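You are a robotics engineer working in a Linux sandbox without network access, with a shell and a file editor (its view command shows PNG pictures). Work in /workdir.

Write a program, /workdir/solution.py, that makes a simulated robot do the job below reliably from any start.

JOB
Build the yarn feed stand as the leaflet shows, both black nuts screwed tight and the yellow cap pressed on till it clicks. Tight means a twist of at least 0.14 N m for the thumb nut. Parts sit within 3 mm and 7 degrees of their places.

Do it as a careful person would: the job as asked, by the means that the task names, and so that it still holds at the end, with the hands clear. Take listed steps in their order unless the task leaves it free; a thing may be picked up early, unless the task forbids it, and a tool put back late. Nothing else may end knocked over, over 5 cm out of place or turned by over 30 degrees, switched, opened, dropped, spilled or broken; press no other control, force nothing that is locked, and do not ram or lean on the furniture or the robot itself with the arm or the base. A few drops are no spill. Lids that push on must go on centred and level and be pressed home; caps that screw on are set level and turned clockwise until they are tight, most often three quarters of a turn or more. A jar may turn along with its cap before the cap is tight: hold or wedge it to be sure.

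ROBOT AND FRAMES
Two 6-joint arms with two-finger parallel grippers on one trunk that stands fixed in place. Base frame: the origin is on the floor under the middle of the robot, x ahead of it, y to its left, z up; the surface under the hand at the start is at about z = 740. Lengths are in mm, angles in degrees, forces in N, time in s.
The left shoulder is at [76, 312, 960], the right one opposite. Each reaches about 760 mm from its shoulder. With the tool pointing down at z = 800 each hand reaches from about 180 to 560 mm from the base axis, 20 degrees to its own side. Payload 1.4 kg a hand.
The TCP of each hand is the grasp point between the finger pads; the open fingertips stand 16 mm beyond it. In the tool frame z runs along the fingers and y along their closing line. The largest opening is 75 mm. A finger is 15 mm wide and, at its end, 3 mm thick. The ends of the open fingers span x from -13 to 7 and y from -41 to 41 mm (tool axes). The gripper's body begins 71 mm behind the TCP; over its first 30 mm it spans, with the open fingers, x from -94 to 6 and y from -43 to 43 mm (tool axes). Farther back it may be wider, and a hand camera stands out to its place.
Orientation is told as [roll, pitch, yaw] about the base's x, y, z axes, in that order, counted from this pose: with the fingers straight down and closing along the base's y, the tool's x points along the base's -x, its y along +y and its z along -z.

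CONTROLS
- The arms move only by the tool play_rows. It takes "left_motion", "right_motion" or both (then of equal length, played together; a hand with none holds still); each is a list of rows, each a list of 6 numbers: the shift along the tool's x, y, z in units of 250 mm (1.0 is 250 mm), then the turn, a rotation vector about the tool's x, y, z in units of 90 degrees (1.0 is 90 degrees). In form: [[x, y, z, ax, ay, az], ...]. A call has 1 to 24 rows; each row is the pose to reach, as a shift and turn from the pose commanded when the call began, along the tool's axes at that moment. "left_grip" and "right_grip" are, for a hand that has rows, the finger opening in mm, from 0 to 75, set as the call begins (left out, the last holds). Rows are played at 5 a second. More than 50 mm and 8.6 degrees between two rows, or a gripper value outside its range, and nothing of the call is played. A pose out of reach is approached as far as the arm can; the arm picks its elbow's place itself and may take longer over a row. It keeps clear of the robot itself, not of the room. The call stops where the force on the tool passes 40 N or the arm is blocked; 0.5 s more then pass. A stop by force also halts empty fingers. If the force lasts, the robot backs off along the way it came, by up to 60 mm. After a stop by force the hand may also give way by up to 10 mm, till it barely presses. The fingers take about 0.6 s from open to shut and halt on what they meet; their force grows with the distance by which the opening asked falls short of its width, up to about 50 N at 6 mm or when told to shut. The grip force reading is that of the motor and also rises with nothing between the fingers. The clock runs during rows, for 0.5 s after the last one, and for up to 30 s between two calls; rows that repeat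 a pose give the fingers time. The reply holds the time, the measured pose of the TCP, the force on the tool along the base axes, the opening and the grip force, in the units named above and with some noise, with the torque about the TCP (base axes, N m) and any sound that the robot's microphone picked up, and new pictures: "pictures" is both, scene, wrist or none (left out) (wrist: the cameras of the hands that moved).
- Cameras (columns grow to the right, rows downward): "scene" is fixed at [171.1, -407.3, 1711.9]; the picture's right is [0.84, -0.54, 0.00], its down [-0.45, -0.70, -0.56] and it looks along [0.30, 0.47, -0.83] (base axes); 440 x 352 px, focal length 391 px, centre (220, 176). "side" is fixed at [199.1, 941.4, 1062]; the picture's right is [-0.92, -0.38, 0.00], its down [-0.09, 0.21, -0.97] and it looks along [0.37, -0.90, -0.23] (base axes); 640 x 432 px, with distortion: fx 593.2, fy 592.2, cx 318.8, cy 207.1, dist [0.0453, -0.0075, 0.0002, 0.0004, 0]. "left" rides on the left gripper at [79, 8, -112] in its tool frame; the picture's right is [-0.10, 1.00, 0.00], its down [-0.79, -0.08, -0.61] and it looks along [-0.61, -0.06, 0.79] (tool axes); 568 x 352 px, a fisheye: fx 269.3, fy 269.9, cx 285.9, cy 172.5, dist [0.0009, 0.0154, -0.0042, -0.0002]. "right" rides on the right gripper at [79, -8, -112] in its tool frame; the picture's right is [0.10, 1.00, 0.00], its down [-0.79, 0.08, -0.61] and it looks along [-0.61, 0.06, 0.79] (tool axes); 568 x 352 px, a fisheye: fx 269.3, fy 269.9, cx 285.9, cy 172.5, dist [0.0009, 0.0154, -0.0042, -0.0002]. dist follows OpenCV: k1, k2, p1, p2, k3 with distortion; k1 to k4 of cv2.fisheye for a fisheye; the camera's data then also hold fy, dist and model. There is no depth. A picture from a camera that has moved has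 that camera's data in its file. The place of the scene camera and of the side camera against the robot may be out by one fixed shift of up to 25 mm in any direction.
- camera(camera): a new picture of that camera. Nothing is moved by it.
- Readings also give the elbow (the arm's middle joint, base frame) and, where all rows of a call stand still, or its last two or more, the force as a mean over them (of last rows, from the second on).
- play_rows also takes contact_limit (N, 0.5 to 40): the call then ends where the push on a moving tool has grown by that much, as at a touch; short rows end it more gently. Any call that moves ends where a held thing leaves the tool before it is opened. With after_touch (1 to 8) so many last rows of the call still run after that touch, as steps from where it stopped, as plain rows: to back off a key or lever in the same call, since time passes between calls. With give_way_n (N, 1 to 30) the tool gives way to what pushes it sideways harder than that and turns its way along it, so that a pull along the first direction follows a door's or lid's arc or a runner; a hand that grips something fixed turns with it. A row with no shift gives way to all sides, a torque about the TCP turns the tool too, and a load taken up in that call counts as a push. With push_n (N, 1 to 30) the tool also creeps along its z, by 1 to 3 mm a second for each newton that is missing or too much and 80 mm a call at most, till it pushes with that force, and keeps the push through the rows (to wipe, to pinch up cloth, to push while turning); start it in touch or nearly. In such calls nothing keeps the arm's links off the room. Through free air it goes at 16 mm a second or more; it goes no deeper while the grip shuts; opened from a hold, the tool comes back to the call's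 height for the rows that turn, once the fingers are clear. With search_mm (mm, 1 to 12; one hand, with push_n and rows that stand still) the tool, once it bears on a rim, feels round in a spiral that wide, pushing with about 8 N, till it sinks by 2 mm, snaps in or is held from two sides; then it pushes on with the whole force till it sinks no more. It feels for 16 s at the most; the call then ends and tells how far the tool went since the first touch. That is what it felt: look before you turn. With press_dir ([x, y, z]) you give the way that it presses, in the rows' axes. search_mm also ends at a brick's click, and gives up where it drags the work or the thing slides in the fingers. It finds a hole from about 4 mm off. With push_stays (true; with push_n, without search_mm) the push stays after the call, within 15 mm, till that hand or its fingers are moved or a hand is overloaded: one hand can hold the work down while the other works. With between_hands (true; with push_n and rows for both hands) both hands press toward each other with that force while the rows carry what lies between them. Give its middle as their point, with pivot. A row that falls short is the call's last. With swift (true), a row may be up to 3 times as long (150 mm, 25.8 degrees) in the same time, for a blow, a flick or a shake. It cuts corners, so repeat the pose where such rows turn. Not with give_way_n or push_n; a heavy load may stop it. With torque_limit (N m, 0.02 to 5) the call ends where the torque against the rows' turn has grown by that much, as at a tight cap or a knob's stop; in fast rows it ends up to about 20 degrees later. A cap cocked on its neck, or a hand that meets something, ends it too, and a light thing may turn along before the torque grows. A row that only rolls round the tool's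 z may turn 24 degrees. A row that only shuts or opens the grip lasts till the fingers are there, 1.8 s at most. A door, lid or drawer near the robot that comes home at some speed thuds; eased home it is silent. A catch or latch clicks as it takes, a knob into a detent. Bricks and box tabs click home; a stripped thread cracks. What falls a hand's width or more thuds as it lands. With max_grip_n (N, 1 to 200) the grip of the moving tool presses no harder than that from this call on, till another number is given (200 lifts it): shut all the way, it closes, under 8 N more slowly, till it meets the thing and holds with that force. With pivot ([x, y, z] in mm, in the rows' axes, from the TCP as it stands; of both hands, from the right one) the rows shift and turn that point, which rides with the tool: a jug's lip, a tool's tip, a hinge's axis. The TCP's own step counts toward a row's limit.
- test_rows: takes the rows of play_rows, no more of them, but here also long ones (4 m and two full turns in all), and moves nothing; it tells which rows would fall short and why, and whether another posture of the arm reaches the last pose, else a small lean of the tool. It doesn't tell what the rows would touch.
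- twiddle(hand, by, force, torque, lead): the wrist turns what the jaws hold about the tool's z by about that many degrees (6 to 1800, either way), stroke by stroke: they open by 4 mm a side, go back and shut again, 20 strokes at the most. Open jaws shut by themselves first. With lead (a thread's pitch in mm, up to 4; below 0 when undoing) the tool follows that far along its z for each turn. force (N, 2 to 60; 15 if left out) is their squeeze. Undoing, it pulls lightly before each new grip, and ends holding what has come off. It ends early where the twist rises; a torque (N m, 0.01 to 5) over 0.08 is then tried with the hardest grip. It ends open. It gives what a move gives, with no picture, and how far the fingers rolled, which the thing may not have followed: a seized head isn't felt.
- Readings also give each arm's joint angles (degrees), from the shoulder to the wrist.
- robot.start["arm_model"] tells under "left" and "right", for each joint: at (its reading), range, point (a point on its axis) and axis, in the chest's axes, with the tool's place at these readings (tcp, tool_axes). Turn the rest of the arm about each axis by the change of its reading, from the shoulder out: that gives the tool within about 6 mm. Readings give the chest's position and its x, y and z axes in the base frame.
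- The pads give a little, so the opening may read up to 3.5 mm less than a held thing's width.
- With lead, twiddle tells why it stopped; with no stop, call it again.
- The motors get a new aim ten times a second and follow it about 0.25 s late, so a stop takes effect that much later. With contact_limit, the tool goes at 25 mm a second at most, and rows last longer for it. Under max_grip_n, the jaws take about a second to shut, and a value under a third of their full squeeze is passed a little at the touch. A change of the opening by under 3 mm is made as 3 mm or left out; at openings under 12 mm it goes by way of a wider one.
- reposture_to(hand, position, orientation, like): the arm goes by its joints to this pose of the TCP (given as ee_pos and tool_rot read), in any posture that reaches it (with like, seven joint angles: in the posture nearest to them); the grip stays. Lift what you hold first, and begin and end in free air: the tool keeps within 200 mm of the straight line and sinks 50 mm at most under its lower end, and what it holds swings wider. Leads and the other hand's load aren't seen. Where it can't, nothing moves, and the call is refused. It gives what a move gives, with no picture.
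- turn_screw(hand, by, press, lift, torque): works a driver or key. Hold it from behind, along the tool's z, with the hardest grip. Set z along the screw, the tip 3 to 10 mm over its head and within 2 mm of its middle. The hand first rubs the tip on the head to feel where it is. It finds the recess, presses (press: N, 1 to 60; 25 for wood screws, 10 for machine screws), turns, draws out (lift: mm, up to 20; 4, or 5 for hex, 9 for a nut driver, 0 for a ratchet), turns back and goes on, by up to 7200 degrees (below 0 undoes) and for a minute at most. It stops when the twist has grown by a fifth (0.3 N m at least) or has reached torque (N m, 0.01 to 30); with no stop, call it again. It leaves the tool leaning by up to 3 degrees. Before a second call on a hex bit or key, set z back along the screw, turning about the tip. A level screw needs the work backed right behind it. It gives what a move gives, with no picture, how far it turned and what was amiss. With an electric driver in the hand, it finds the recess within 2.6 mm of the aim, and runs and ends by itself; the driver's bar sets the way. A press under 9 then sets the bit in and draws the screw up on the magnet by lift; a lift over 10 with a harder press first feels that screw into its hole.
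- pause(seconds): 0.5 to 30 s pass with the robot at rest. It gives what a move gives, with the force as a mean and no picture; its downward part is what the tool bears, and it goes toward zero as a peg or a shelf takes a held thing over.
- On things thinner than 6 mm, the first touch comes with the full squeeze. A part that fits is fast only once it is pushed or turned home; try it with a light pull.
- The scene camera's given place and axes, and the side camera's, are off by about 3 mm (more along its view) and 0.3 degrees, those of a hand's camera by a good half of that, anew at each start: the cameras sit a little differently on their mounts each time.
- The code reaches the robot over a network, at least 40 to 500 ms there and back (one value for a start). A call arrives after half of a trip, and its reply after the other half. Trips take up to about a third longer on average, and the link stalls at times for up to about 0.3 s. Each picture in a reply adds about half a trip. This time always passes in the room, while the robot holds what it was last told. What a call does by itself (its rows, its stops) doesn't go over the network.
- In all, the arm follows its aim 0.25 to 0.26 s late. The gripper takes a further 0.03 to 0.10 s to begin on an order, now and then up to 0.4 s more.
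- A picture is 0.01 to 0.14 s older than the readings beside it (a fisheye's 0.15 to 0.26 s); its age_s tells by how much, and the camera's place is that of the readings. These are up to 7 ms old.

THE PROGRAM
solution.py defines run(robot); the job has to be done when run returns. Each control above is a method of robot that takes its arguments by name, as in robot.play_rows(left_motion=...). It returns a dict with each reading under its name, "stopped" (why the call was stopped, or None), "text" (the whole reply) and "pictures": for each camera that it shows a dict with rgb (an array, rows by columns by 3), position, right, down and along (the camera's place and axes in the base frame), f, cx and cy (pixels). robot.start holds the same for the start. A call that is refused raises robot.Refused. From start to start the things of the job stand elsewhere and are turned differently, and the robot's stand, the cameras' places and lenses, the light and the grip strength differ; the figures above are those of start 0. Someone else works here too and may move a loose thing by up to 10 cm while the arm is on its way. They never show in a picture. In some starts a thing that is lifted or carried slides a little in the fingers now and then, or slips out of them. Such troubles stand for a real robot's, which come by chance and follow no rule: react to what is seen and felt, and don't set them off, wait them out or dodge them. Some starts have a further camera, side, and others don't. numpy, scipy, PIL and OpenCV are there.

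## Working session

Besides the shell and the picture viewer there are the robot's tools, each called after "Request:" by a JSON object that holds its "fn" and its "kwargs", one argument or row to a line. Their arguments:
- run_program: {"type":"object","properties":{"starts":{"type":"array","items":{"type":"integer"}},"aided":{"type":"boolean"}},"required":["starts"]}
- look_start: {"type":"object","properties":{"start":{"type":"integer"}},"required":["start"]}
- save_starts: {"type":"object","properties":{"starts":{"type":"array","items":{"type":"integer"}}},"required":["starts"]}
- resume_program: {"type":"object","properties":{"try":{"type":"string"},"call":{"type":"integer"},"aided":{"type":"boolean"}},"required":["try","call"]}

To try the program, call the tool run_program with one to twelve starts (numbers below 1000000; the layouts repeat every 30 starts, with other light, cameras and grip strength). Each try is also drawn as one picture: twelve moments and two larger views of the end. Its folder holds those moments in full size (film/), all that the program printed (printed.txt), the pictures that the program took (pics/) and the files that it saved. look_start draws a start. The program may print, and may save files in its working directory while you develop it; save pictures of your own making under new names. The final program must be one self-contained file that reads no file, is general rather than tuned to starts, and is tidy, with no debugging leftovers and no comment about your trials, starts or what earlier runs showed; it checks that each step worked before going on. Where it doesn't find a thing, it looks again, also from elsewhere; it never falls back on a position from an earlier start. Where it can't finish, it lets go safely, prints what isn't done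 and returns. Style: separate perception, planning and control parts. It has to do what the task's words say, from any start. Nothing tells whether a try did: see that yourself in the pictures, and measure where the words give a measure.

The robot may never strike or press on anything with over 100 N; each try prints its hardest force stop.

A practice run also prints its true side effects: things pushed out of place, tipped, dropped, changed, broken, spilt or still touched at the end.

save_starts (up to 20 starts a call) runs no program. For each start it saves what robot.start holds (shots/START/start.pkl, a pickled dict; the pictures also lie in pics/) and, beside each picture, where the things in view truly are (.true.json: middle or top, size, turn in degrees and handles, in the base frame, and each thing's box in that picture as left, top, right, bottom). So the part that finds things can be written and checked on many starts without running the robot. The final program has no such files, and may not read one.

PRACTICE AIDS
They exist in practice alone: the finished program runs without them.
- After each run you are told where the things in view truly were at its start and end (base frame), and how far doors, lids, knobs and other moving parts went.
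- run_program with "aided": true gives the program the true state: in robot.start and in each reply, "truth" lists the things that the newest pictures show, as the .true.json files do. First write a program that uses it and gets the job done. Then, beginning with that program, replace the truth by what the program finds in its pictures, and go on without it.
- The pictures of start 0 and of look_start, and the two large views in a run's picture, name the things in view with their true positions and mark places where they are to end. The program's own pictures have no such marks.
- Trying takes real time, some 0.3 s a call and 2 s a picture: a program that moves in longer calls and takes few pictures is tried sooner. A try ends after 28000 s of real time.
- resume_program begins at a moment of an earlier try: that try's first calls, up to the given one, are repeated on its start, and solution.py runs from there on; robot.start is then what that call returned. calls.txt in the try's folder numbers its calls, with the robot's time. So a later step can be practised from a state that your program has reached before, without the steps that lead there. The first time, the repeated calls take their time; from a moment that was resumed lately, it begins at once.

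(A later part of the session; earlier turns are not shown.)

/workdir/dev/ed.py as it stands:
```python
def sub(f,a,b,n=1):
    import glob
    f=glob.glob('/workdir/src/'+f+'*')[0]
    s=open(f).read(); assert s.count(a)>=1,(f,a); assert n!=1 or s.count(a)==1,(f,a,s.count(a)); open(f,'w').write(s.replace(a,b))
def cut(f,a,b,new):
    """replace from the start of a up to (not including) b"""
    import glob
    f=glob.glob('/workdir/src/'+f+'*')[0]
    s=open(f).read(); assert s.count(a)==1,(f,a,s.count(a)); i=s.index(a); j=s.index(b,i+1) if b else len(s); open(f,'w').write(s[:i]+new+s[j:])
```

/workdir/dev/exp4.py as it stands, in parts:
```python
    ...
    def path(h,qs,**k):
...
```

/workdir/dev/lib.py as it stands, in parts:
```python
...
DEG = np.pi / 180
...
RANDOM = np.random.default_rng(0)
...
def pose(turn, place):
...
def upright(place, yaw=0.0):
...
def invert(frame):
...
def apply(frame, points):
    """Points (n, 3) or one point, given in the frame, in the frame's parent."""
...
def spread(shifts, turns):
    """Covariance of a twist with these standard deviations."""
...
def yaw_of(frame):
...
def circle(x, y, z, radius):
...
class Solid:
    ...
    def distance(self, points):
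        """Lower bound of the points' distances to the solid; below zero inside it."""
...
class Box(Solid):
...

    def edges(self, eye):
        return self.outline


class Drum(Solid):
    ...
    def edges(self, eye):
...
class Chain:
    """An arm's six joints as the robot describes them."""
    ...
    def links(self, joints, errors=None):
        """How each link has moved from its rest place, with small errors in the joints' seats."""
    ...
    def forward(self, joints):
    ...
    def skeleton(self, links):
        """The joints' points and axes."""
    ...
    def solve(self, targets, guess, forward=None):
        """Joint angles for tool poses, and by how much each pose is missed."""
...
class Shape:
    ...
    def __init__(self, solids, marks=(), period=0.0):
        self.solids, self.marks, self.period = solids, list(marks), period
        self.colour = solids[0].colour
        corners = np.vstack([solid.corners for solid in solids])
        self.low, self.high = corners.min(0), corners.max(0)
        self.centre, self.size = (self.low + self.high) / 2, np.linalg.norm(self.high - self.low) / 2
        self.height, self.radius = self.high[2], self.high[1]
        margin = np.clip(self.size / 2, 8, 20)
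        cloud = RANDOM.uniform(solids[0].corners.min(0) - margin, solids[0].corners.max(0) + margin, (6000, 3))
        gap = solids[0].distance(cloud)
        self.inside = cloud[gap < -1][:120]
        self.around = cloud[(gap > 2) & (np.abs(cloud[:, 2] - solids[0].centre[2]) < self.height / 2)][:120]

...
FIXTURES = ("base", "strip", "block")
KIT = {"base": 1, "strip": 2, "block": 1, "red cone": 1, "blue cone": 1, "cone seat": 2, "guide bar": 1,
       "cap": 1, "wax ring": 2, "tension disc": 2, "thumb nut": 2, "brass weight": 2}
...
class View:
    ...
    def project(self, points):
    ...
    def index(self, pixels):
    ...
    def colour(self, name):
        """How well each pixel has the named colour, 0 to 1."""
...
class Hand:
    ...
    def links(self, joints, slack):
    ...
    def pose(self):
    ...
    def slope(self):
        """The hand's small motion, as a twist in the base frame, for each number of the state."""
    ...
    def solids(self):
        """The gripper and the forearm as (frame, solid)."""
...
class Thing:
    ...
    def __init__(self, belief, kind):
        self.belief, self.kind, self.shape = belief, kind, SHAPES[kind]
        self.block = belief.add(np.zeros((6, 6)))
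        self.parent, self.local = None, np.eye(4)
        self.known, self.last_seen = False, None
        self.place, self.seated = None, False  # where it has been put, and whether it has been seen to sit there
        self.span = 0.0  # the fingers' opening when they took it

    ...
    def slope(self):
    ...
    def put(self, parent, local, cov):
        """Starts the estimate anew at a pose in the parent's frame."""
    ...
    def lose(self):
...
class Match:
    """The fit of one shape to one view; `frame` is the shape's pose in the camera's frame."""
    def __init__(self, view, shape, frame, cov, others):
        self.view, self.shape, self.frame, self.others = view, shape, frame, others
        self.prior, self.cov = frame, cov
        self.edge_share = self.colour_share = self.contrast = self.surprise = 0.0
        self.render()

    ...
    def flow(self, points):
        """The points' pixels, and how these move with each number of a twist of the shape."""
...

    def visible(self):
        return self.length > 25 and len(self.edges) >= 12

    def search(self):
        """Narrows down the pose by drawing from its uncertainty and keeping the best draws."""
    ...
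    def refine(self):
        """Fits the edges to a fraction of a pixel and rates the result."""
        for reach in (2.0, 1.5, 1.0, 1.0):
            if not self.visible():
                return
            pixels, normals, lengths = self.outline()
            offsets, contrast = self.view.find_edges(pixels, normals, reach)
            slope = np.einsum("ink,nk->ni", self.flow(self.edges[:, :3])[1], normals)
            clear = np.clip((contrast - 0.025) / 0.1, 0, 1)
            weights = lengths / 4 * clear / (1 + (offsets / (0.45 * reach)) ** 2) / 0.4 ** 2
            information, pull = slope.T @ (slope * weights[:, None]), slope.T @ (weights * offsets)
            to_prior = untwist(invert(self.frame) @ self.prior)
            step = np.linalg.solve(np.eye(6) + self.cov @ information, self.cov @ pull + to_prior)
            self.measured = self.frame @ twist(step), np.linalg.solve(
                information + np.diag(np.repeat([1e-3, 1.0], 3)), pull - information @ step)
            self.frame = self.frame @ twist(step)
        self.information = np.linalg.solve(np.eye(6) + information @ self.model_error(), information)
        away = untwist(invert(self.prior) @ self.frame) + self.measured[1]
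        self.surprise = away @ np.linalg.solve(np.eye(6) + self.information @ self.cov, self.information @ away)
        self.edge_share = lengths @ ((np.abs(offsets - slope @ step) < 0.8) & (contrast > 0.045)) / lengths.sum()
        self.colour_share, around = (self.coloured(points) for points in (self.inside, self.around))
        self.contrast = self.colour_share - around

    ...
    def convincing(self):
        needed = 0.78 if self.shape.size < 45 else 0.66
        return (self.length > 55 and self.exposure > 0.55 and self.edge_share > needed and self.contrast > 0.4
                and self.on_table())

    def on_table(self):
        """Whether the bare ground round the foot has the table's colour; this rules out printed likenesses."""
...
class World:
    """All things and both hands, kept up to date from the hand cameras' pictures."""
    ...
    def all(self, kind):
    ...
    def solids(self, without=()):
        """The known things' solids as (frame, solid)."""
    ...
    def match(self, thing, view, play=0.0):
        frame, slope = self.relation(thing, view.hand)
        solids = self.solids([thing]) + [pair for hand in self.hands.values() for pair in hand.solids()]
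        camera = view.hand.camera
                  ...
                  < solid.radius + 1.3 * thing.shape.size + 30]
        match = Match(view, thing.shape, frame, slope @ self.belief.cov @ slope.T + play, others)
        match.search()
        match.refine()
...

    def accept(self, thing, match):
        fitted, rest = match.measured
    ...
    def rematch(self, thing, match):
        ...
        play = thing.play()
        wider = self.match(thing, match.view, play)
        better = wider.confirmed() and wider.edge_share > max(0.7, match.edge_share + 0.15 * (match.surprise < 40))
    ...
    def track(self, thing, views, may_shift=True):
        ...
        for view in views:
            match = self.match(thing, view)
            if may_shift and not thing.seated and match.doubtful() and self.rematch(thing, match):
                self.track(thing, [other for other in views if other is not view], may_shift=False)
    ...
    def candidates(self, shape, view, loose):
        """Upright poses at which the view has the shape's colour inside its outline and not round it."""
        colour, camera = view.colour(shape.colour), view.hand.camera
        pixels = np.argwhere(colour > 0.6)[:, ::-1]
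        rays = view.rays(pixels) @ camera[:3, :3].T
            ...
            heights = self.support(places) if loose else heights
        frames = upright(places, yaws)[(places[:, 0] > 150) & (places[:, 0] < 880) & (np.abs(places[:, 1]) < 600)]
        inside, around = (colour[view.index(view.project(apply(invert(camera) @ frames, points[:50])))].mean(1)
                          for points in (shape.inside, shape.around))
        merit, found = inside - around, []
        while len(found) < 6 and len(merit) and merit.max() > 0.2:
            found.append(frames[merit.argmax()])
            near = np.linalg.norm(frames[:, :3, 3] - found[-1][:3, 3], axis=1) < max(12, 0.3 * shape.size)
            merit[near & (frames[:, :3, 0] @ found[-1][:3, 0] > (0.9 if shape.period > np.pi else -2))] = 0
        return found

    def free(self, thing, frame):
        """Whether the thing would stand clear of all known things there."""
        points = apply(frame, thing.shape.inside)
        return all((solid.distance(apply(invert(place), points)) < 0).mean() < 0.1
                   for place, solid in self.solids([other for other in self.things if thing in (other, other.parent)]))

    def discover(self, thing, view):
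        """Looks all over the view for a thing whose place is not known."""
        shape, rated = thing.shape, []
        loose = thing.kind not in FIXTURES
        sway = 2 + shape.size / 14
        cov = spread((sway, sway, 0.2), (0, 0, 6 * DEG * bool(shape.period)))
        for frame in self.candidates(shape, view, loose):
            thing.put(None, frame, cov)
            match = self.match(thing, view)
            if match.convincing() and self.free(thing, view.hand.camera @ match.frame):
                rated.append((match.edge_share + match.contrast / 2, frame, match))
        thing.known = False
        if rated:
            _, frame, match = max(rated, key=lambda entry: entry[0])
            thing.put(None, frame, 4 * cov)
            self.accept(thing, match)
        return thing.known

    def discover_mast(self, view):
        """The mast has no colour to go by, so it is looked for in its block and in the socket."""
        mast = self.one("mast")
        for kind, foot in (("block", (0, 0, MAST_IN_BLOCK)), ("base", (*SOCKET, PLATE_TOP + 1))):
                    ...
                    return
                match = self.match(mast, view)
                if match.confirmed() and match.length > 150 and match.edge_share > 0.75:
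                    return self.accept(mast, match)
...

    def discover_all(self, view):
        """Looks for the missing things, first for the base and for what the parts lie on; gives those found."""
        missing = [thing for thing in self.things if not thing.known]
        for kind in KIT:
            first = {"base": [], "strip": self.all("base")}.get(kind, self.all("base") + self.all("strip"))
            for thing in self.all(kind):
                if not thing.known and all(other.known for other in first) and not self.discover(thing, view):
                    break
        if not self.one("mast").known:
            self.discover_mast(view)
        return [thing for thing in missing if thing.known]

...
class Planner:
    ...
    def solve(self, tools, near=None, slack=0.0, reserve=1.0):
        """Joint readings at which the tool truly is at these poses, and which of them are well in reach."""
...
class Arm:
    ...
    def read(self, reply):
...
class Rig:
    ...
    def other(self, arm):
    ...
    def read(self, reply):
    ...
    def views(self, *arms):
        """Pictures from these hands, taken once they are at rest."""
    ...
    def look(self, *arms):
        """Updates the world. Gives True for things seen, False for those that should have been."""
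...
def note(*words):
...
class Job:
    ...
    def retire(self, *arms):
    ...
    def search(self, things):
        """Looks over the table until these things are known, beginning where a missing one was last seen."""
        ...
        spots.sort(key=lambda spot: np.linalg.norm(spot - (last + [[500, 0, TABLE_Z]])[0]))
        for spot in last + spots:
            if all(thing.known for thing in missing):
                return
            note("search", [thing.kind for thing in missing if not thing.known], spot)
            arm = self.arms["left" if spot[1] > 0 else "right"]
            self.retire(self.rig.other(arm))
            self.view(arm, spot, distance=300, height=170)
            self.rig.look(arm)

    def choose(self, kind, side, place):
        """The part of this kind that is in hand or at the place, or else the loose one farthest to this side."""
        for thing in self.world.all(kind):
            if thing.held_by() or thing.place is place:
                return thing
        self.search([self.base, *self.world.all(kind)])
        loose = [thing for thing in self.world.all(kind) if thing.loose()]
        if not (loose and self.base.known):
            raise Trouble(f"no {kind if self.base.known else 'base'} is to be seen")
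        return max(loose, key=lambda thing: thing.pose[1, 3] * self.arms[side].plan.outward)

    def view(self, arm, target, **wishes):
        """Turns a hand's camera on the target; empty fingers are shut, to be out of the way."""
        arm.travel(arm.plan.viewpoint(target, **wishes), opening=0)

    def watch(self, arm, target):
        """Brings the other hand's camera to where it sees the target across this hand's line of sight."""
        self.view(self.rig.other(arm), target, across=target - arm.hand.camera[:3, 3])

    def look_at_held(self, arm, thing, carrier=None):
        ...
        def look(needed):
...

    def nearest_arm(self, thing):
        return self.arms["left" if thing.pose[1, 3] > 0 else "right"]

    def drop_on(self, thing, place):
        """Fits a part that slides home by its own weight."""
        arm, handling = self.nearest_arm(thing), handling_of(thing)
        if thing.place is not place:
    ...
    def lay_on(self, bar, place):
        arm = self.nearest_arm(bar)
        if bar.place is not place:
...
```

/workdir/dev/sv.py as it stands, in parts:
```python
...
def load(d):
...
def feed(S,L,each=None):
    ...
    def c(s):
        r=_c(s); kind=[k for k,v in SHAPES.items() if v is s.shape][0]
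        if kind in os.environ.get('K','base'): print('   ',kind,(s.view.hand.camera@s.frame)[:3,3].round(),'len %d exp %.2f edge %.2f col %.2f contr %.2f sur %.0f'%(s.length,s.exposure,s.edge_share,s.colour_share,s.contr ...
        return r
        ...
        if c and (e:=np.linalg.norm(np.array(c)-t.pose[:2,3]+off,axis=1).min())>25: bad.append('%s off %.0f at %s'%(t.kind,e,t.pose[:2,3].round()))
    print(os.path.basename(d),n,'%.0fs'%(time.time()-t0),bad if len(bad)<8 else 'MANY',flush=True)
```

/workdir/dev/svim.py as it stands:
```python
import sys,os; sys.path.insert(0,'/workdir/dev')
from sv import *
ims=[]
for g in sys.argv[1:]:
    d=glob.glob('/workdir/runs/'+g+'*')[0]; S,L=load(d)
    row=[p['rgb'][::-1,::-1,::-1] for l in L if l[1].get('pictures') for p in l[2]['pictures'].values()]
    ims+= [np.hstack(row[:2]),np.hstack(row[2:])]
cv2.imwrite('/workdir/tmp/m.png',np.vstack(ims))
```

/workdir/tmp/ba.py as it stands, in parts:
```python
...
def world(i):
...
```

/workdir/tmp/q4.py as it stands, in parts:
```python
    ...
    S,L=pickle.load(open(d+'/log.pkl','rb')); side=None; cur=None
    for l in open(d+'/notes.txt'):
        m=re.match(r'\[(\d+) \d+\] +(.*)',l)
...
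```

View /workdir/tmp/m.png

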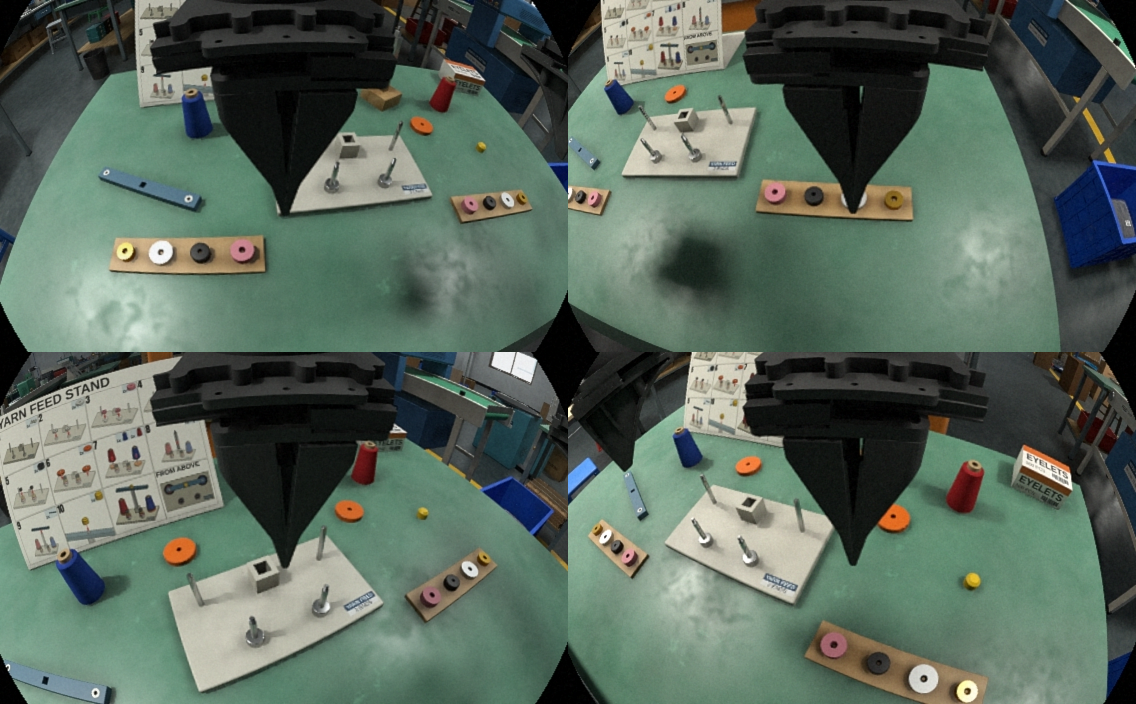

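```bash
cd /workdir && cat > tmp/e1.py <<'E'
import sys; sys.path.insert(0,'dev')
from ed import *
# weakest direction's share
sub('c',"self.edge_share = self.colour_share = self.contrast = self.surprise = 0.0","self.edge_share = self.least_share = self.colour_share = self.contrast = self.surprise = 0.0")
sub('c',"""        self.edge_share = lengths @ ((np.abs(offsets - slope @ step) < 0.8) & (contrast > 0.045)) / lengths.sum()
""","""        met = lengths * ((np.abs(offsets - slope @ step) < 0.8) & (contrast > 0.045))
        across = self.edges[:, 3:5] ** 2 / (self.edges[:, 3:] ** 2).sum(1, keepdims=True)
        self.edge_share, self.least_share = met.sum() / lengths.sum(), (met @ across / (lengths @ across + 3)).min()
""")
sub('c',"""        return (self.length > 55 and self.exposure > 0.55 and self.edge_share > needed and self.contrast > 0.4
                and self.on_table())""","""        return (self.length > 55 and self.exposure > 0.55 and self.edge_share > needed and self.least_share > 0.45
                and self.contrast > 0.4 and self.on_table())""")
sub('c',"""    def visible(self):
""","""    def sighted(self, sway):
        \"\"\"Takes in that the shape's middle is on its line of sight to within so many mm.\"\"\"
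        pixel = self.flow(self.shape.centre[None])[1][:, 0].T
        noise = (sway * self.view.focal[0] / np.linalg.norm(apply(self.frame, self.shape.centre))) ** 2 * np.eye(2)
        self.cov = self.cov - self.cov @ pixel.T @ np.linalg.solve(pixel @ self.cov @ pixel.T + noise, pixel @ self.cov)

    def fit(self):
        self.search()
        self.refine()
        return self

    def visible(self):
""")
cut('c',"        match = Match(view, thing.shape, frame, slope @","    def accept(","""        return Match(view, thing.shape, frame, slope @ self.belief.cov @ slope.T + play, others)

""")
sub('c',"wider = self.match(thing, match.view, play)","wider = self.match(thing, match.view, play).fit()")
sub('c',"""            match = self.match(thing, view)
            if may_shift""","""            match = self.match(thing, view).fit()
            if may_shift""")
sub('c',"match = self.match(mast, view)\n","match = self.match(mast, view).fit()\n")
cut('c',"    def discover(self","    def discover_mast",'''    def discover(self, thing, view):
        """Looks all over the view for a thing whose place is not known."""
        shape, rated = thing.shape, []
        anywhere = spread((60, 60, 0.2), (0, 0, 7 * DEG * bool(shape.period)))
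        for frame in self.candidates(shape, view, thing.kind not in FIXTURES):
            thing.put(None, frame, anywhere)
            match = self.match(thing, view)
            match.sighted(2 + shape.size / 18)
            for _ in range(4 if thing.kind == "base" else 2):
                if match.fit().contrast < 0.4 or match.edge_share > 0.85:
                    break
            if match.convincing() and self.free(thing, view.hand.camera @ match.frame):
                rated.append((match.edge_share + match.contrast / 2, frame, match))
        thing.known = False
        if rated:
            _, frame, match = max(rated, key=lambda entry: entry[0])
            thing.put(None, frame, anywhere)
            self.accept(thing, match)
        return thing.known

''')
E
python3 tmp/e1.py && python3 dev/build.py lib && sed -i "s/bad if len(bad)<8 else 'MANY'/bad[:5]/; s/'len %d exp %.2f edge %.2f col/'len %d exp %.2f edge %.2f least %.2f col/; s/s.edge_share,s.colour_share/s.edge_share,s.least_share,s.colour_share/" dev/sv.py && (python3 dev/sv.py 018 021 > tmp/o1.txt & python3 dev/sv.py 022 023 > tmp/o2.txt; wait; cat tmp/o1.txt tmp/o2.txt)
```

```text
018_start30 [13, 16, 17, 19] 6s []
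018_start31 [17, 19, 19, 19] 5s []
018_start32 [0, 12, 16, 18] 7s ['no red cone']
018_start33 [18, 19, 19, 19] 5s []
018_start34 [12, 16, 16, 19] 6s []
018_start35 [17, 19, 19, 19] 5s []
018_start36 [14, 17, 17, 19] 6s []
018_start37 [13, 19, 19, 19] 6s []
018_start38 [15, 17, 17, 19] 6s []
018_start39 [15, 16, 16, 17] 6s ['no block', 'no mast']
018_start40 [12, 16, 16, 19] 6s []
018_start41 [14, 17, 17, 17] 6s ['no block', 'no mast']
021_start42 [15, 17, 17, 19] 5s []
021_start43 [17, 19, 19, 19] 5s []
021_start44 [16, 19, 19, 19] 5s []
021_start45 [15, 17, 17, 19] 5s []
021_start46 [16, 19, 19, 19] 5s []
021_start48 [14, 15, 17, 17] 6s ['no block', 'no mast']
021_start49 [0, 0, 15, 19] 6s []
021_start50 [13, 16, 17, 19] 6s []
021_start51 [0, 0, 2, 16] 5s ['no blue cone', 'no tension disc', 'no brass weight']
021_start52 [16, 19, 19, 19] 5s []
021_start53 [15, 17, 17, 19] 6s []
021_start54 [13, 17, 17, 19] 5s []
022_start47 [15, 18, 18, 19] 5s []
022_start55 [14, 17, 17, 17] 6s ['no block', 'no mast']
022_start56 [17, 19, 19, 19] 5s []
022_start57 [2, 13, 16, 19] 6s []
022_start58 [15, 19, 19, 19] 5s []
022_start59 [0, 9, 17, 19] 7s []
022_start60 [0, 0, 16, 19] 7s []
022_start61 [16, 19, 19, 19] 5s []
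022_start62 [15, 17, 18, 18] 5s ['no red cone']
022_start63 [17, 19, 19, 19] 5s []
022_start64 [12, 16, 16, 19] 6s []
022_start65 [16, 18, 18, 18] 5s ['no thumb nut']
023_start66 [14, 17, 17, 19] 5s []
023_start67 [13, 18, 18, 19] 5s []
023_start68 [15, 17, 17, 19] 5s []
023_start69 [0, 10, 15, 19] 6s ['block off 411 at [ 352. -275.]', 'mast off 411 at [ 352. -275.]']
023_start70 [13, 15, 16, 19] 6s []
023_start71 [13, 17, 17, 17] 5s ['no block', 'no mast']
023_start75 [16, 19, 19, 19] 5s []
023_start77 [15, 17, 17, 18] 5s ['no cone seat']
023_start83 [16, 17, 17, 19] 5s []
023_start85 [0, 0, 0, 18] 7s ['no thumb nut']
023_start93 [18, 19, 19, 19] 5s []
023_start94 [13, 16, 16, 19] 5s []
```

```bash
cd /workdir && K=base python3 dev/sv.py -v 023_start85 021_start51 022_start60 2>&1 | cut -c1-150 | tail -70; K=block python3 dev/sv.py -v 023_start69 | grep True; python3 dev/svim.py 023_start85 021_start51
```

```text
    base [505.  45. 734.] len 979 exp 0.76 edge 0.83 least 0.77 col 0.92 contr 0.92 sur 23 True
    base [835. 455. 740.] len 0 exp 0.00 edge 0.00 least 0.00 col 0.00 contr 0.00 sur 0 False
    base [566. 100. 712.] len 515 exp 0.49 edge 0.36 least 0.23 col 0.88 contr 0.64 sur 6 False
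    base [499.  56. 740.] len 861 exp 0.79 edge 0.49 least 0.40 col 0.93 contr 0.82 sur 9 False
    base [505.  74. 735.] len 779 exp 0.73 edge 0.48 least 0.34 col 0.96 contr 0.81 sur 4 False
    base [505. -71. 729.] len 1096 exp 1.00 edge 0.35 least 0.23 col 0.64 contr 0.47 sur 13 False
view 1 ['block', 'blue cone', 'cone seat', 'thumb nut', 'brass weight', 'mast']
view 2 ['block', 'thumb nut', 'brass weight', 'mast']
view 3 ['block', 'thumb nut', 'brass weight', 'mast']
view 4 ['block', 'mast']
021_start51 [13, 15, 15, 17] 6s ['no block', 'no mast']
    base [499.  14. 758.] len 1067 exp 0.89 edge 0.39 least 0.33 col 0.97 contr 0.97 sur 6 False
    base [534. 127. 765.] len 403 exp 0.43 edge 0.24 least 0.18 col 0.92 contr 0.58 sur 6 False
    base [500.  14. 757.] len 1035 exp 0.81 edge 0.83 least 0.70 col 0.95 contr 0.95 sur 10 True
    base [500. -98. 762.] len 1115 exp 1.00 edge 0.30 least 0.27 col 0.63 contr 0.49 sur 21 False
    base [494.  59. 760.] len 838 exp 0.77 edge 0.42 least 0.14 col 0.95 contr 0.74 sur 18 False
    base [ 566. -165.  724.] len 889 exp 1.00 edge 0.26 least 0.22 col 0.58 contr 0.47 sur 7 False
view 1 ['block', 'blue cone', 'cone seat', 'wax ring', 'thumb nut', 'brass weight', 'mast']
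view 2 ['block', 'thumb nut', 'brass weight', 'mast']
view 3 ['block', 'mast']
view 4 []
022_start60 [12, 15, 17, 19] 6s []
    base [486.  84. 765.] len 824 exp 0.72 edge 0.44 least 0.50 col 0.95 contr 0.94 sur 11 False
    base [508.  49. 736.] len 969 exp 0.75 edge 0.87 least 0.85 col 0.94 contr 0.94 sur 30 True
    base [552. 124. 734.] len 519 exp 0.44 edge 0.30 least 0.17 col 0.89 contr 0.50 sur 6 False
    base [553. 102. 747.] len 483 exp 0.43 edge 0.45 least 0.28 col 0.91 contr 0.81 sur 18 False
    base [500.  61. 743.] len 836 exp 0.78 edge 0.41 least 0.43 col 0.93 contr 0.89 sur 3 False
    base [ 715. -579.  748.] len 602 exp 1.00 edge 0.34 least 0.26 col 0.38 contr 0.20 sur 3 False
view 1 ['block', 'blue cone', 'cone seat', 'thumb nut', 'mast']
view 2 ['block', 'mast']
view 3 ['block', 'mast']
view 4 []
023_start85 [14, 17, 17, 19] 5s []
```

View /workdir/tmp/m.png

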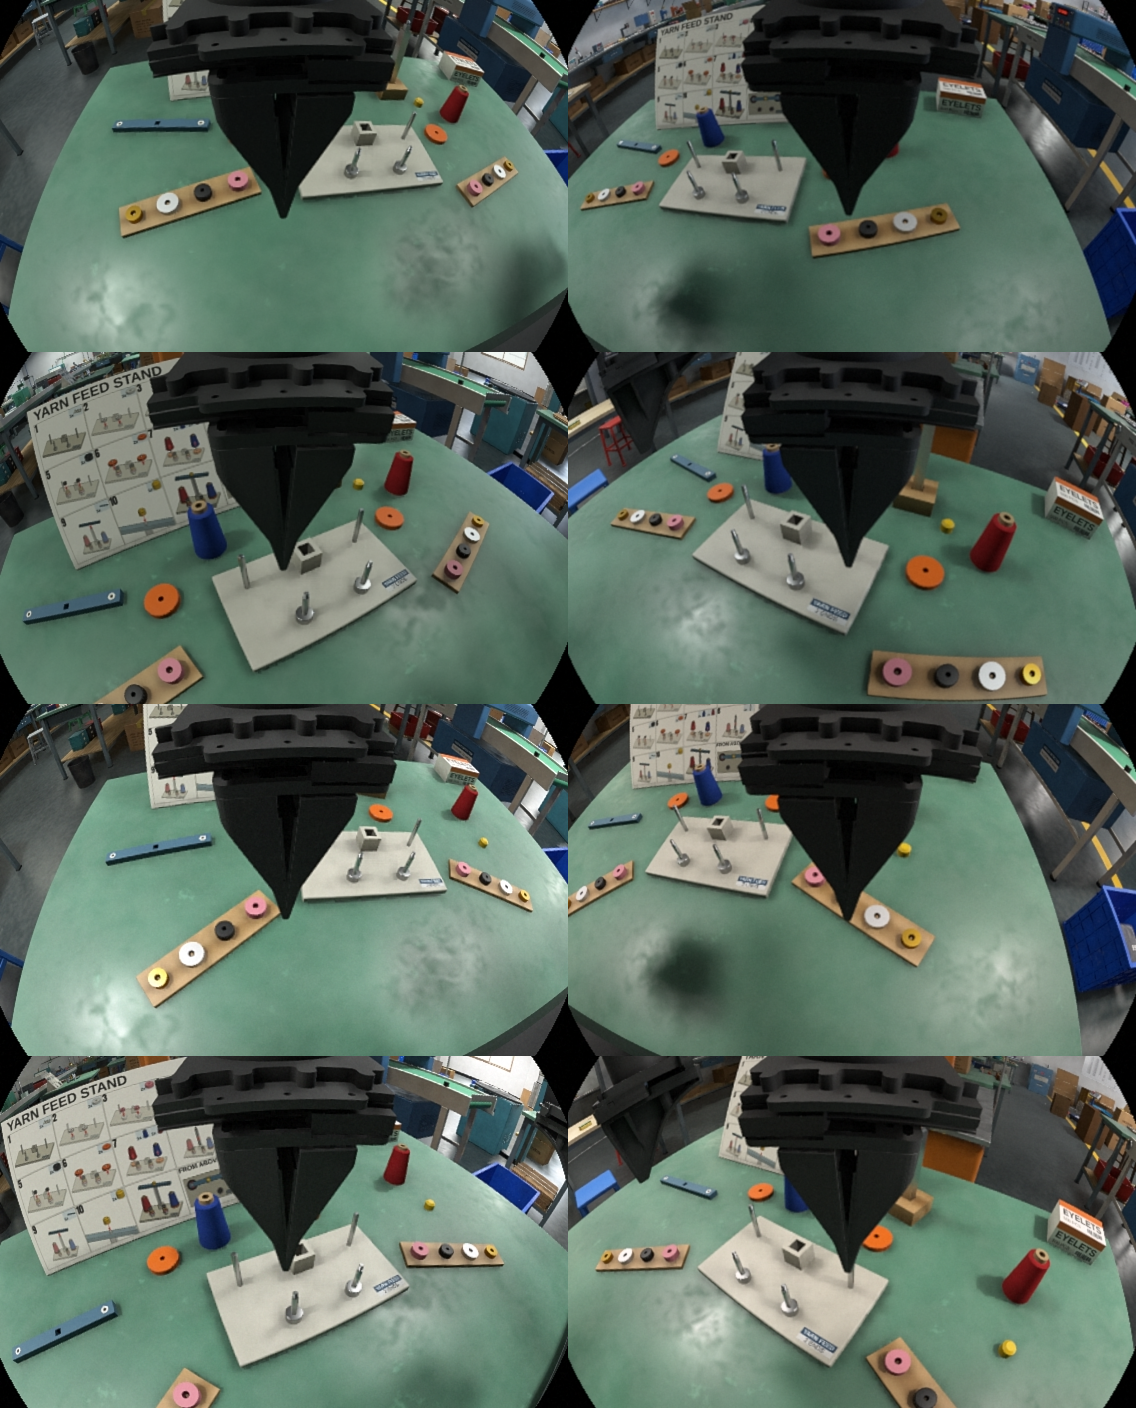

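```bash
cd /workdir && cat > dev/bb.py <<'E'
"""bb.py: success of one discover(base) on a fresh world, for each survey view"""
import sys,os; sys.path.insert(0,'/workdir/dev')
from sv import *
if len(sys.argv)>1: exec(open(sys.argv[1]).read(),lib.__dict__)
res=[]; 
def one(self,views):
    st=(self.belief.mean.copy(),self.belief.cov.copy()); b=self.one('base'); t=time.time()
    r=self.discover(b,views[0]); res.append((r,time.time()-t,yaw_of(b.pose)/DEG if r else -90)); b.known=False; self.belief.mean,self.belief.cov=st
World.survey=one
for d in sorted(x for g in ('018','021','022','023') for x in glob.glob('/workdir/runs/'+g+'*'))[::2]:
    feed(*load(d))
r=np.array(res).reshape(-1,4,3); print(sys.argv[1:],r[...,0].mean(0),r[...,0].mean(),'t %.2f'%r[...,1].mean(),'wrong',(np.abs(r[...,2]+90)>20).sum())
E
cat > tmp/v1.py <<'E'
import inspect,textwrap
s=textwrap.dedent(inspect.getsource(Match.refine)).replace("(2.0, 1.5, 1.0, 1.0)","(6,4,3,2.0, 1.5, 1.0, 1.0)")
exec(s); Match.refine=refine
E
python3 dev/bb.py & python3 dev/bb.py tmp/v1.py; wait
```

```text
[] [0.88 0.79 0.25 0.88] 0.6979166666666666 t 1.03 wrong 0
['tmp/v1.py'] [0.79 0.92 0.46 0.88] 0.7604166666666666 t 1.23 wrong 0
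```

```bash
cd /workdir && cat > tmp/b2.py <<'E'
import sys,os; sys.path.insert(0,'/workdir/dev')
from sv import *
ims=[];n=[0]
def draw(view,shape,frame,im,col):
    m=Match(view,shape,frame,None,[])
    for p in view.project(apply(frame,m.edges[:,:3])): cv2.circle(im,tuple((p*8).astype(int)),6,col,-1,cv2.LINE_AA,3)
def one(self,views):
    n[0]+=1
    if n[0]%4!=3: return
    v=views[0]; b=self.one('base'); im=(np.clip(v.rgb/1.9,0,1)**.8*255).astype(np.uint8)[...,::-1].copy()
    for i,f in enumerate(self.candidates(b.shape,v,False)):
        b.put(None,f,spread((60,60,.2),(0,0,7*DEG))); m=self.match(b,v); m.sighted(10); f0=m.frame
        m.fit(); print(i,f[:2,3].round(),round(yaw_of(f)/DEG),'%.2f %.2f %.2f'%(m.edge_share,m.contrast,m.exposure),m.on_table())
        if abs(yaw_of(f)/DEG+90)<25 and abs(f[1,3]-50)<70: draw(v,b.shape,f0,im,(0,0,255)); draw(v,b.shape,m.frame,im,(0,255,255))
    b.known=False; print()
    ims.append(np.hstack([im[::-1,::-1],np.dstack([v.colour('plate')[::-1,::-1]*255]*3).astype(np.uint8)]))
World.survey=one
for d in ['023_start85','021_start51','022_start60']: feed(*load('/workdir/runs/'+d))
cv2.imwrite('/workdir/tmp/m.png',np.vstack(ims))
E
python3 tmp/b2.py
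```

```text
0 [468. -23.] -152 0.13 0.57 0.94 True
1 [566.  99.] -12 0.37 0.58 0.82 True
2 [505.  36.] 96 0.41 0.87 0.97 True
3 [556.  99.] 28 0.35 0.53 0.82 True
4 [547.  45.] 38 0.19 0.34 0.88 True
5 [526.  32.] -82 0.93 0.84 0.96 True

0 [515.  36.] -74 0.93 0.84 0.93 True
1 [490.  29.] 80 0.50 0.79 0.95 True
2 [555.  93.] 3 0.39 0.56 0.77 True
3 [453. -31.] -163 0.14 0.62 0.94 True
4 [538.  59.] 40 0.17 0.34 0.91 True
5 [536.  41.] 11 0.31 0.30 0.72 True

0 [473. -48.] -158 0.09 0.58 1.00 True
1 [556.  71.] 7 0.41 0.73 0.88 True
2 [511. -43.] -125 0.22 0.58 0.84 True
3 [519.  -0.] 62 0.47 0.90 1.00 True
4 [797. 323.] 97 0.32 0.67 1.00 True
5 [448. -52.] -131 0.11 0.43 1.00 True
```

View /workdir/tmp/m.png

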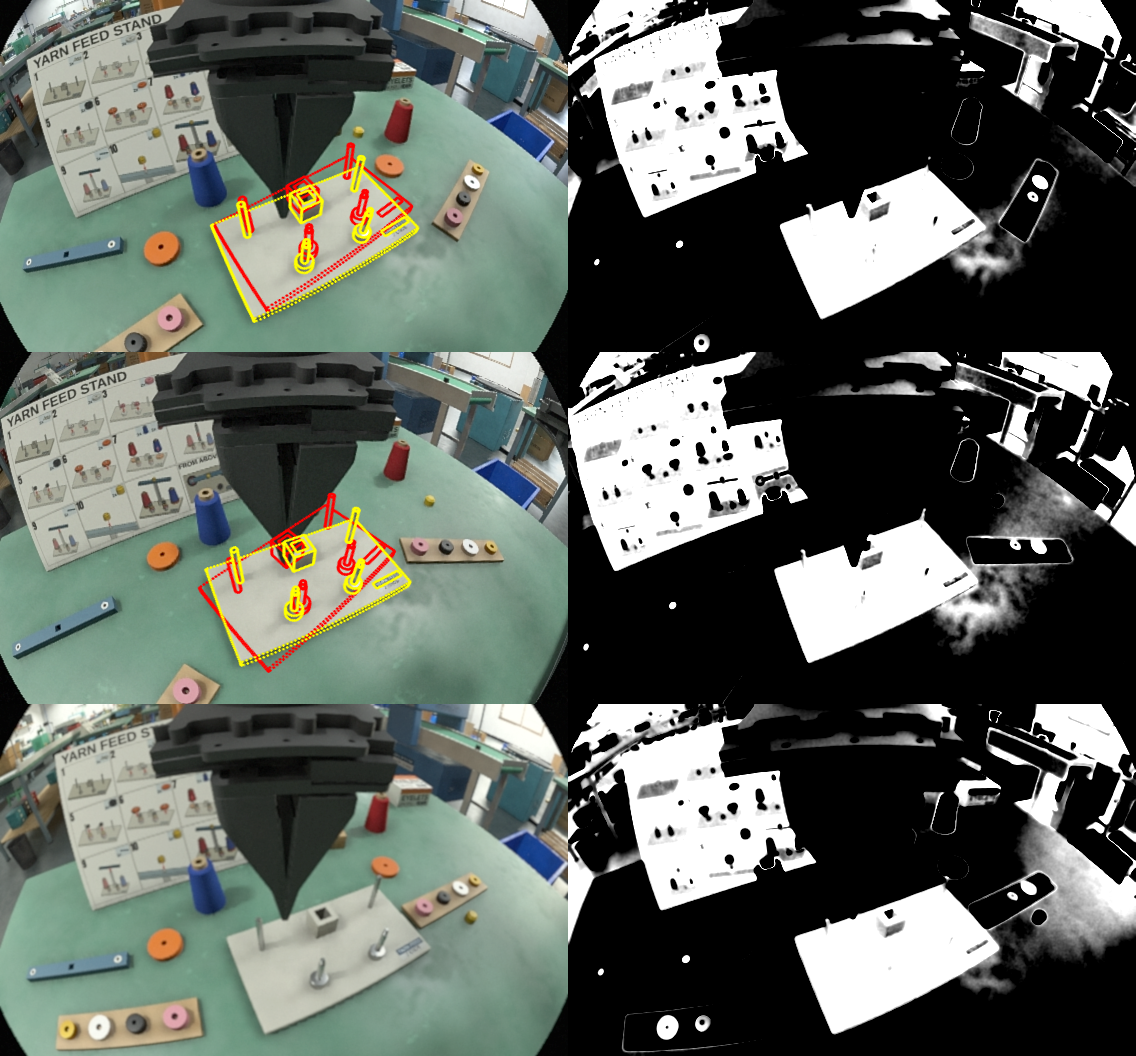

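```bash
cd /workdir && cat > tmp/e2.py <<'E'
import sys; sys.path.insert(0,'dev')
from ed import *
cut('c',"        frames = upright(places, yaws)[(places","    def free(",'''        frames = upright(places, yaws)[(places[:, 0] > 150) & (places[:, 0] < 880) & (np.abs(places[:, 1]) < 600)]
        merit, found = rate(frames, 40), []
        while len(found) < 6 and len(merit) and merit.max() > 0.2:
            best = first = frames[merit.argmax()]
            for scale in (0.2, 0.1, 0.05):
                steps = RANDOM.normal(0, scale, (150, 3)) * [shape.size, shape.size, 1.5 * bool(shape.period)]
                tries = best @ upright(steps * [1, 1, 0], steps[:, 2])
                best = tries[rate(tries, 120).argmax()]
            found.append(best)
            for frame in (first, best):
                near = np.linalg.norm(frames[:, :3, 3] - frame[:3, 3], axis=1) < max(12, 0.4 * shape.size)
                merit[near & (frames[:, :3, 0] @ frame[:3, 0] > (0 if shape.period > np.pi else -2))] = 0
        return found

''')
sub('c','''        colour, camera = view.colour(shape.colour), view.hand.camera
''','''        def rate(frames, count):
            inside, around = (colour[view.index(view.project(apply(invert(camera) @ frames, points[:count])))].mean(1)
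                              for points in (shape.inside, shape.around))
            return inside - around

        colour, camera = view.colour(shape.colour), view.hand.camera
''')
E
python3 tmp/e2.py && python3 dev/build.py lib; python3 dev/bb.py & python3 dev/bb.py tmp/v1.py; wait
```

```text
[] [0.79 0.67 0.33 0.79] 0.6458333333333334 t 1.09 wrong 0
['tmp/v1.py'] [0.71 0.67 0.17 0.88] 0.6041666666666666 t 1.25 wrong 0
```

```bash
cd /workdir && sed -i "s/if abs(yaw_of(f)\/DEG+90)<25 and abs(f\[1,3\]-50)<70:/if i<2:/" tmp/b2.py && python3 tmp/b2.py
```

```text
0 [564. 109.] 8 0.36 0.58 0.82 True
1 [444. -33.] -165 0.16 0.63 1.00 True
2 [787. 331.] 103 0.33 0.67 1.00 True
3 [498. 121.] 97 0.36 0.73 0.97 True
4 [524. -67.] -83 0.35 0.41 0.93 True
5 [434. -16.] -173 0.22 0.48 0.97 True

0 [ 788. -582.] 27 0.48 0.61 0.65 True
1 [545.  56.] 43 0.17 0.34 0.87 True
2 [504.  29.] -93 0.92 0.83 0.93 True
3 [503. -95.] -83 0.46 0.44 0.92 True
4 [440. -41.] -164 0.19 0.64 0.97 True
5 [500. 111.] 92 0.33 0.70 0.97 True

0 [543.  87.] 27 0.40 0.74 0.88 True
1 [478. -64.] -174 0.20 0.54 1.00 True
2 [462.  69.] 174 0.29 0.54 0.91 True
3 [ 519. -139.] -78 0.23 0.36 1.00 True
4 [554.  75.] 5 0.40 0.67 0.88 True
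5 [560.  77.] 9 0.32 0.68 0.82 True
```

View /workdir/tmp/m.png

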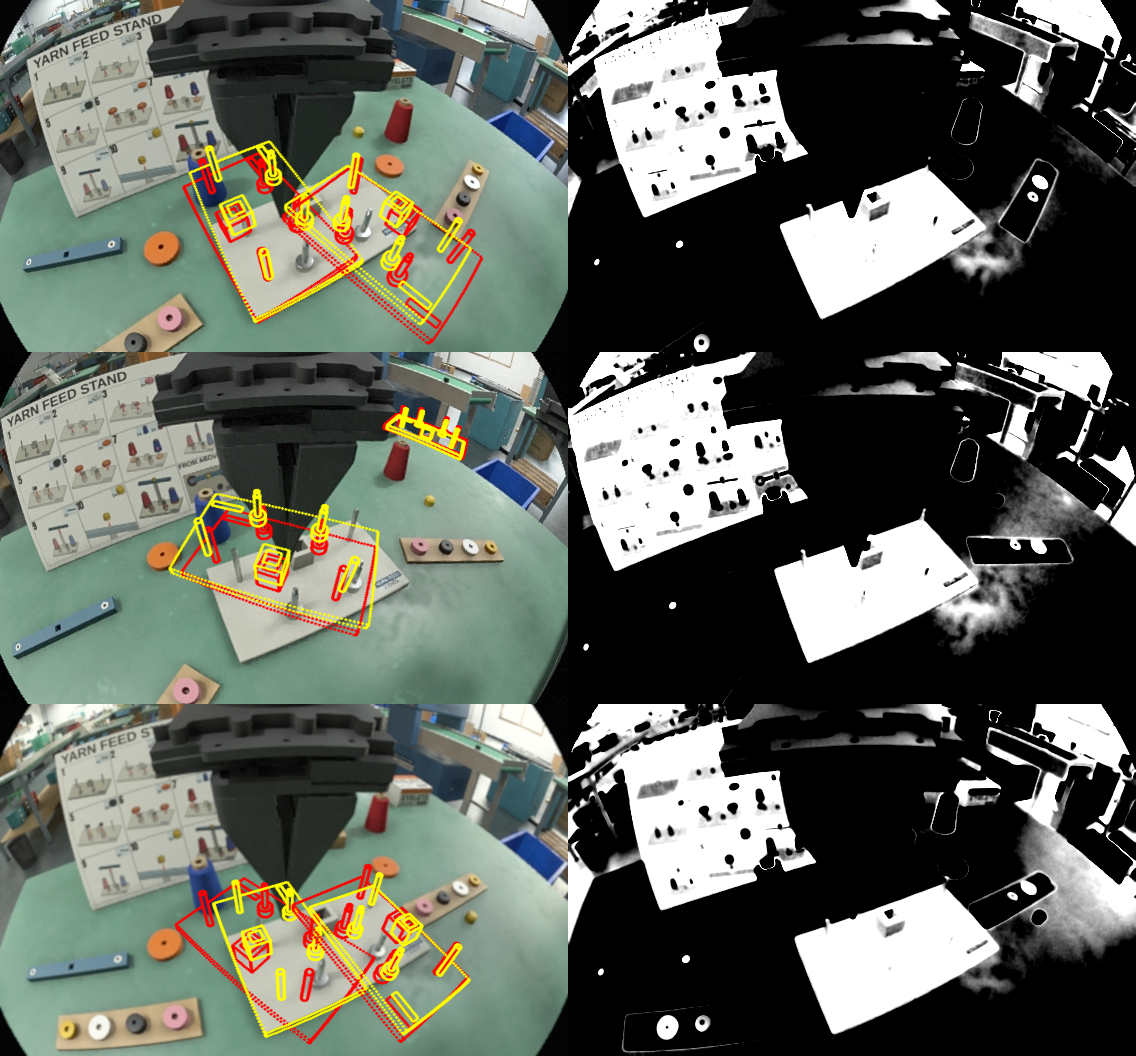

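```bash
cd /workdir && cat > tmp/e3.py <<'E'
import sys; sys.path.insert(0,'dev')
from ed import *
cut('b',"        margin = np.clip(self.size","    def edges(self, eye):\n        return np.vstack([solid.edges",'''        body, margin = solids[0], np.clip(self.size / 2, 8, 20) * np.array([1, 1, 0])
        cloud = RANDOM.uniform(body.corners.min(0) - margin, body.corners.max(0) + margin, (6000, 3))
        self.inside, self.around = cloud[body.distance(cloud) < -1][:120], cloud[body.distance(cloud) > 2][:120]

''')
E
python3 tmp/e3.py && python3 dev/build.py lib; python3 dev/bb.py & python3 dev/bb.py tmp/v1.py; wait
```

```text
[] [1. 1. 1. 1.] 1.0 t 1.16 wrong 0
['tmp/v1.py'] [1.   0.96 0.96 1.  ] 0.9791666666666666 t 1.41 wrong 0
```

```bash
cd /workdir && sed -i 's/for _ in range(4 if thing.kind == "base" else 2):/for _ in range(2):/' src/c_perception.py && python3 dev/build.py lib && (python3 dev/sv.py 018 021 > tmp/o1.txt & python3 dev/sv.py 022 023 > tmp/o2.txt; wait; cat tmp/o1.txt tmp/o2.txt | cut -c5-)
```

```text
start30 [14, 17, 17, 19] 5s []
start31 [17, 19, 19, 19] 5s []
start32 [15, 18, 18, 18] 5s ['no red cone']
start33 [18, 19, 19, 19] 5s []
start34 [13, 16, 16, 19] 6s []
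start35 [17, 19, 19, 19] 5s []
start36 [15, 17, 17, 19] 6s []
start37 [15, 19, 19, 19] 5s []
start38 [15, 17, 17, 19] 6s []
start39 [15, 16, 16, 17] 6s ['no block', 'no mast']
start40 [14, 17, 17, 19] 5s []
start41 [12, 16, 17, 17] 6s ['no block', 'no mast']
start42 [15, 17, 17, 19] 6s []
start43 [16, 17, 17, 19] 6s []
start44 [13, 17, 19, 19] 5s []
start45 [14, 17, 17, 19] 6s []
start46 [16, 19, 19, 19] 5s []
start48 [13, 14, 17, 17] 7s ['no block', 'no mast']
start49 [14, 16, 17, 19] 6s []
start50 [12, 17, 17, 19] 6s []
start51 [14, 16, 16, 19] 6s []
start52 [14, 19, 19, 19] 5s []
start53 [15, 17, 17, 19] 6s []
start54 [12, 17, 17, 19] 6s []
start47 [15, 17, 17, 18] 5s ['no cone seat']
start55 [14, 17, 17, 19] 5s []
start56 [17, 19, 19, 19] 5s []
start57 [15, 18, 19, 19] 5s []
start58 [16, 19, 19, 19] 5s []
start59 [12, 16, 17, 19] 6s []
start60 [14, 17, 17, 19] 6s []
start61 [14, 19, 19, 19] 5s []
start62 [15, 18, 18, 18] 5s ['no red cone']
start63 [18, 19, 19, 19] 5s []
start64 [12, 16, 16, 19] 6s []
start65 [16, 18, 18, 18] 5s ['no thumb nut']
start66 [12, 17, 17, 19] 6s []
start67 [15, 19, 19, 19] 5s []
start68 [15, 17, 17, 19] 5s []
start69 [15, 16, 16, 17] 6s ['no block', 'no mast']
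start70 [13, 17, 17, 19] 6s []
start71 [13, 17, 17, 17] 6s ['no block', 'no mast']
start75 [15, 17, 17, 19] 6s []
start77 [15, 17, 17, 18] 6s ['no cone seat']
start83 [16, 17, 17, 19] 6s []
start85 [14, 17, 17, 19] 6s []
start93 [18, 19, 19, 19] 5s []
start94 [2, 13, 14, 19] 6s []
```

```bash
cd /workdir && cat > tmp/e4.py <<'E'
import sys; sys.path.insert(0,'dev')
from ed import *
sub('c',"""        self.known, self.last_seen = False, None
""","""        self.known, self.last_seen = False, None
        self.only_from = None  # a small thing seen from this one point alone may be a mere likeness
""")
sub('c',"""                self.accept(thing, match)
                seen = True
""","""                self.accept(thing, match)
                seen = True
                if thing.only_from is not None and np.linalg.norm(view.hand.camera[:3, 3] - thing.only_from) > 60:
                    thing.only_from = None if match.convincing() else thing.only_from
""")
sub('c',"""            thing.put(None, frame, anywhere)
            self.accept(thing, match)
""","""            thing.put(None, frame, anywhere)
            thing.only_from = view.hand.camera[:3, 3] if shape.size < 100 else None
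            self.accept(thing, match)
""")
cut('c',"    def discover_all","@@@" and None,'''    def discover_all(self, view):
        """Looks for the missing things, first for what the parts may lie on; gives those found."""
        missing = [thing for thing in self.things if not thing.known]
        for kind in KIT:
            for thing in self.all(kind):
                if not thing.known and not self.discover(thing, view):
                    break
        if not self.one("mast").known:
            self.discover_mast(view)
        return [thing for thing in missing if thing.known]
''')
cut('f',"        for spot in last + spots:","    def choose(",'''        for spot in last + spots:
            self.verify()
            if all(thing.known for thing in things):
                return
            note("search", [thing.kind for thing in things if not thing.known], spot)
            self.look_over(spot, distance=300)
        self.verify()

    def verify(self):
        """Looks from elsewhere at what has been seen only once, and forgets it unless it is there."""
        for thing in self.world.things:
            for distance in (220, 280):
                if thing.known and thing.only_from is not None:
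                    note("verify", thing.kind, thing.pose[:3, 3])
                    self.look_over(thing.pose[:3, 3], distance=distance, across=thing.pose[:3, 3] - thing.only_from)
            if thing.known and thing.only_from is not None:
                thing.lose()

    def look_over(self, spot, **wishes):
        arm = self.nearest_arm(spot)
        self.retire(self.rig.other(arm))
        self.view(arm, spot, height=170, **wishes)
        self.rig.look(arm)

    def nearest_arm(self, point):
        return self.arms["left" if point[1] > 0 else "right"]

''')
cut('f',"    def nearest_arm(self, thing):","    def drop_on","")
sub('f',"self.nearest_arm(thing), handling","self.nearest_arm(thing.pose[:3, 3]), handling")
sub('f',"self.nearest_arm(bar)","self.nearest_arm(bar.pose[:3, 3])")
E
python3 tmp/e4.py; grep -n "plan right red\|plan right mast\|plan left red" runs/02[123]*/notes.txt | sed 's/runs\///; s/\/notes.txt//' | awk '{print $1,$2,$4,$5,$6,$7,$8}' | awk '$NF>=65' | head -60; python3 - <<'E'
import pickle,glob,sys
sys.path.insert(0,'/workdir/dev')
from lib import *
S,L=pickle.load(open('/workdir/runs/023_start66/log.pkl','rb'))
c=Chain(S,'right')
for j3 in (10,15,20,30,40,50,60,80):
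    p=c.skeleton(c.links(np.radians([0,60,j3,0,90,0])))[0]; print(j3,np.linalg.norm(p[3]-p[1]).round(1))
print(c.skeleton(c.links(np.radians([0,0,0,0,90,0])))[0].round(),c.forward(np.radians([0,0,0,0,90,0])).round(2))
E
```

```text
021_start42:258:[488 1212] right mast 3.8 70 
021_start46:246:[466 1230] right mast 4.38 65 
021_start48:260:[498 1146] right mast 3.01 65 
021_start49:266:[506 1229] right mast 3.75 70 
021_start50:256:[467 1217] right mast 3.94 80 
021_start51:258:[474 1140] right mast 4.55 80 
021_start53:286:[531 1273] right mast 2.26 70 
022_start47:267:[508 1328] right red cone 74 
022_start47:273:[517 1352] right red cone 74 
022_start47:279:[525 1371] right red cone 74 
022_start47:285:[533 1391] right red cone 74 
022_start47:292:[541 1411] right red cone 74 
022_start47:298:[549 1430] right red cone 74 
022_start47:305:[557 1451] right red cone 66 
022_start47:312:[572 1486] right red cone 66 
022_start60:258:[489 1116] right mast 75  
022_start61:252:[464 1278] right mast 75  
022_start62:226:[456 1051] right red cone 70 
023_start66:242:[460 1108] right red cone 65 
023_start66:249:[470 1132] right red cone 65 
023_start66:255:[478 1150] right red cone 65 
023_start66:266:[493 1177] right red cone 65 
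023_start66:299:[559 1324] right mast 70  
023_start70:246:[475 1128] right mast 80  
023_start71:264:[504 1357] right mast 75  
023_start77:232:[443 1205] right red cone 68 
023_start83:249:[483 1227] right mast 70  
023_start85:323:[603 1452] right mast 75  
10 516.0
15 516.2
20 515.5
30 511.1
40 502.8
50 490.7
60 474.8
80 432.4
[[  60. -300.  919.]
 [  80. -300.  960.]
 [  80. -300. 1224.]
 [  20. -300. 1469.]
 [ -20. -300. 1543.]
 [  20. -300. 1578.]] [[ 1.00000e+00  0.00000e+00 -0.00000e+00  6.39400e+01]
 [-0.00000e+00  1.00000e+00  0.00000e+00 -3.00160e+02]
 [ 0.00000e+00 -0.00000e+00  1.00000e+00  1.70941e+03]
 [ 0.00000e+00  0.00000e+00  0.00000e+00  1.00000e+00]]
```

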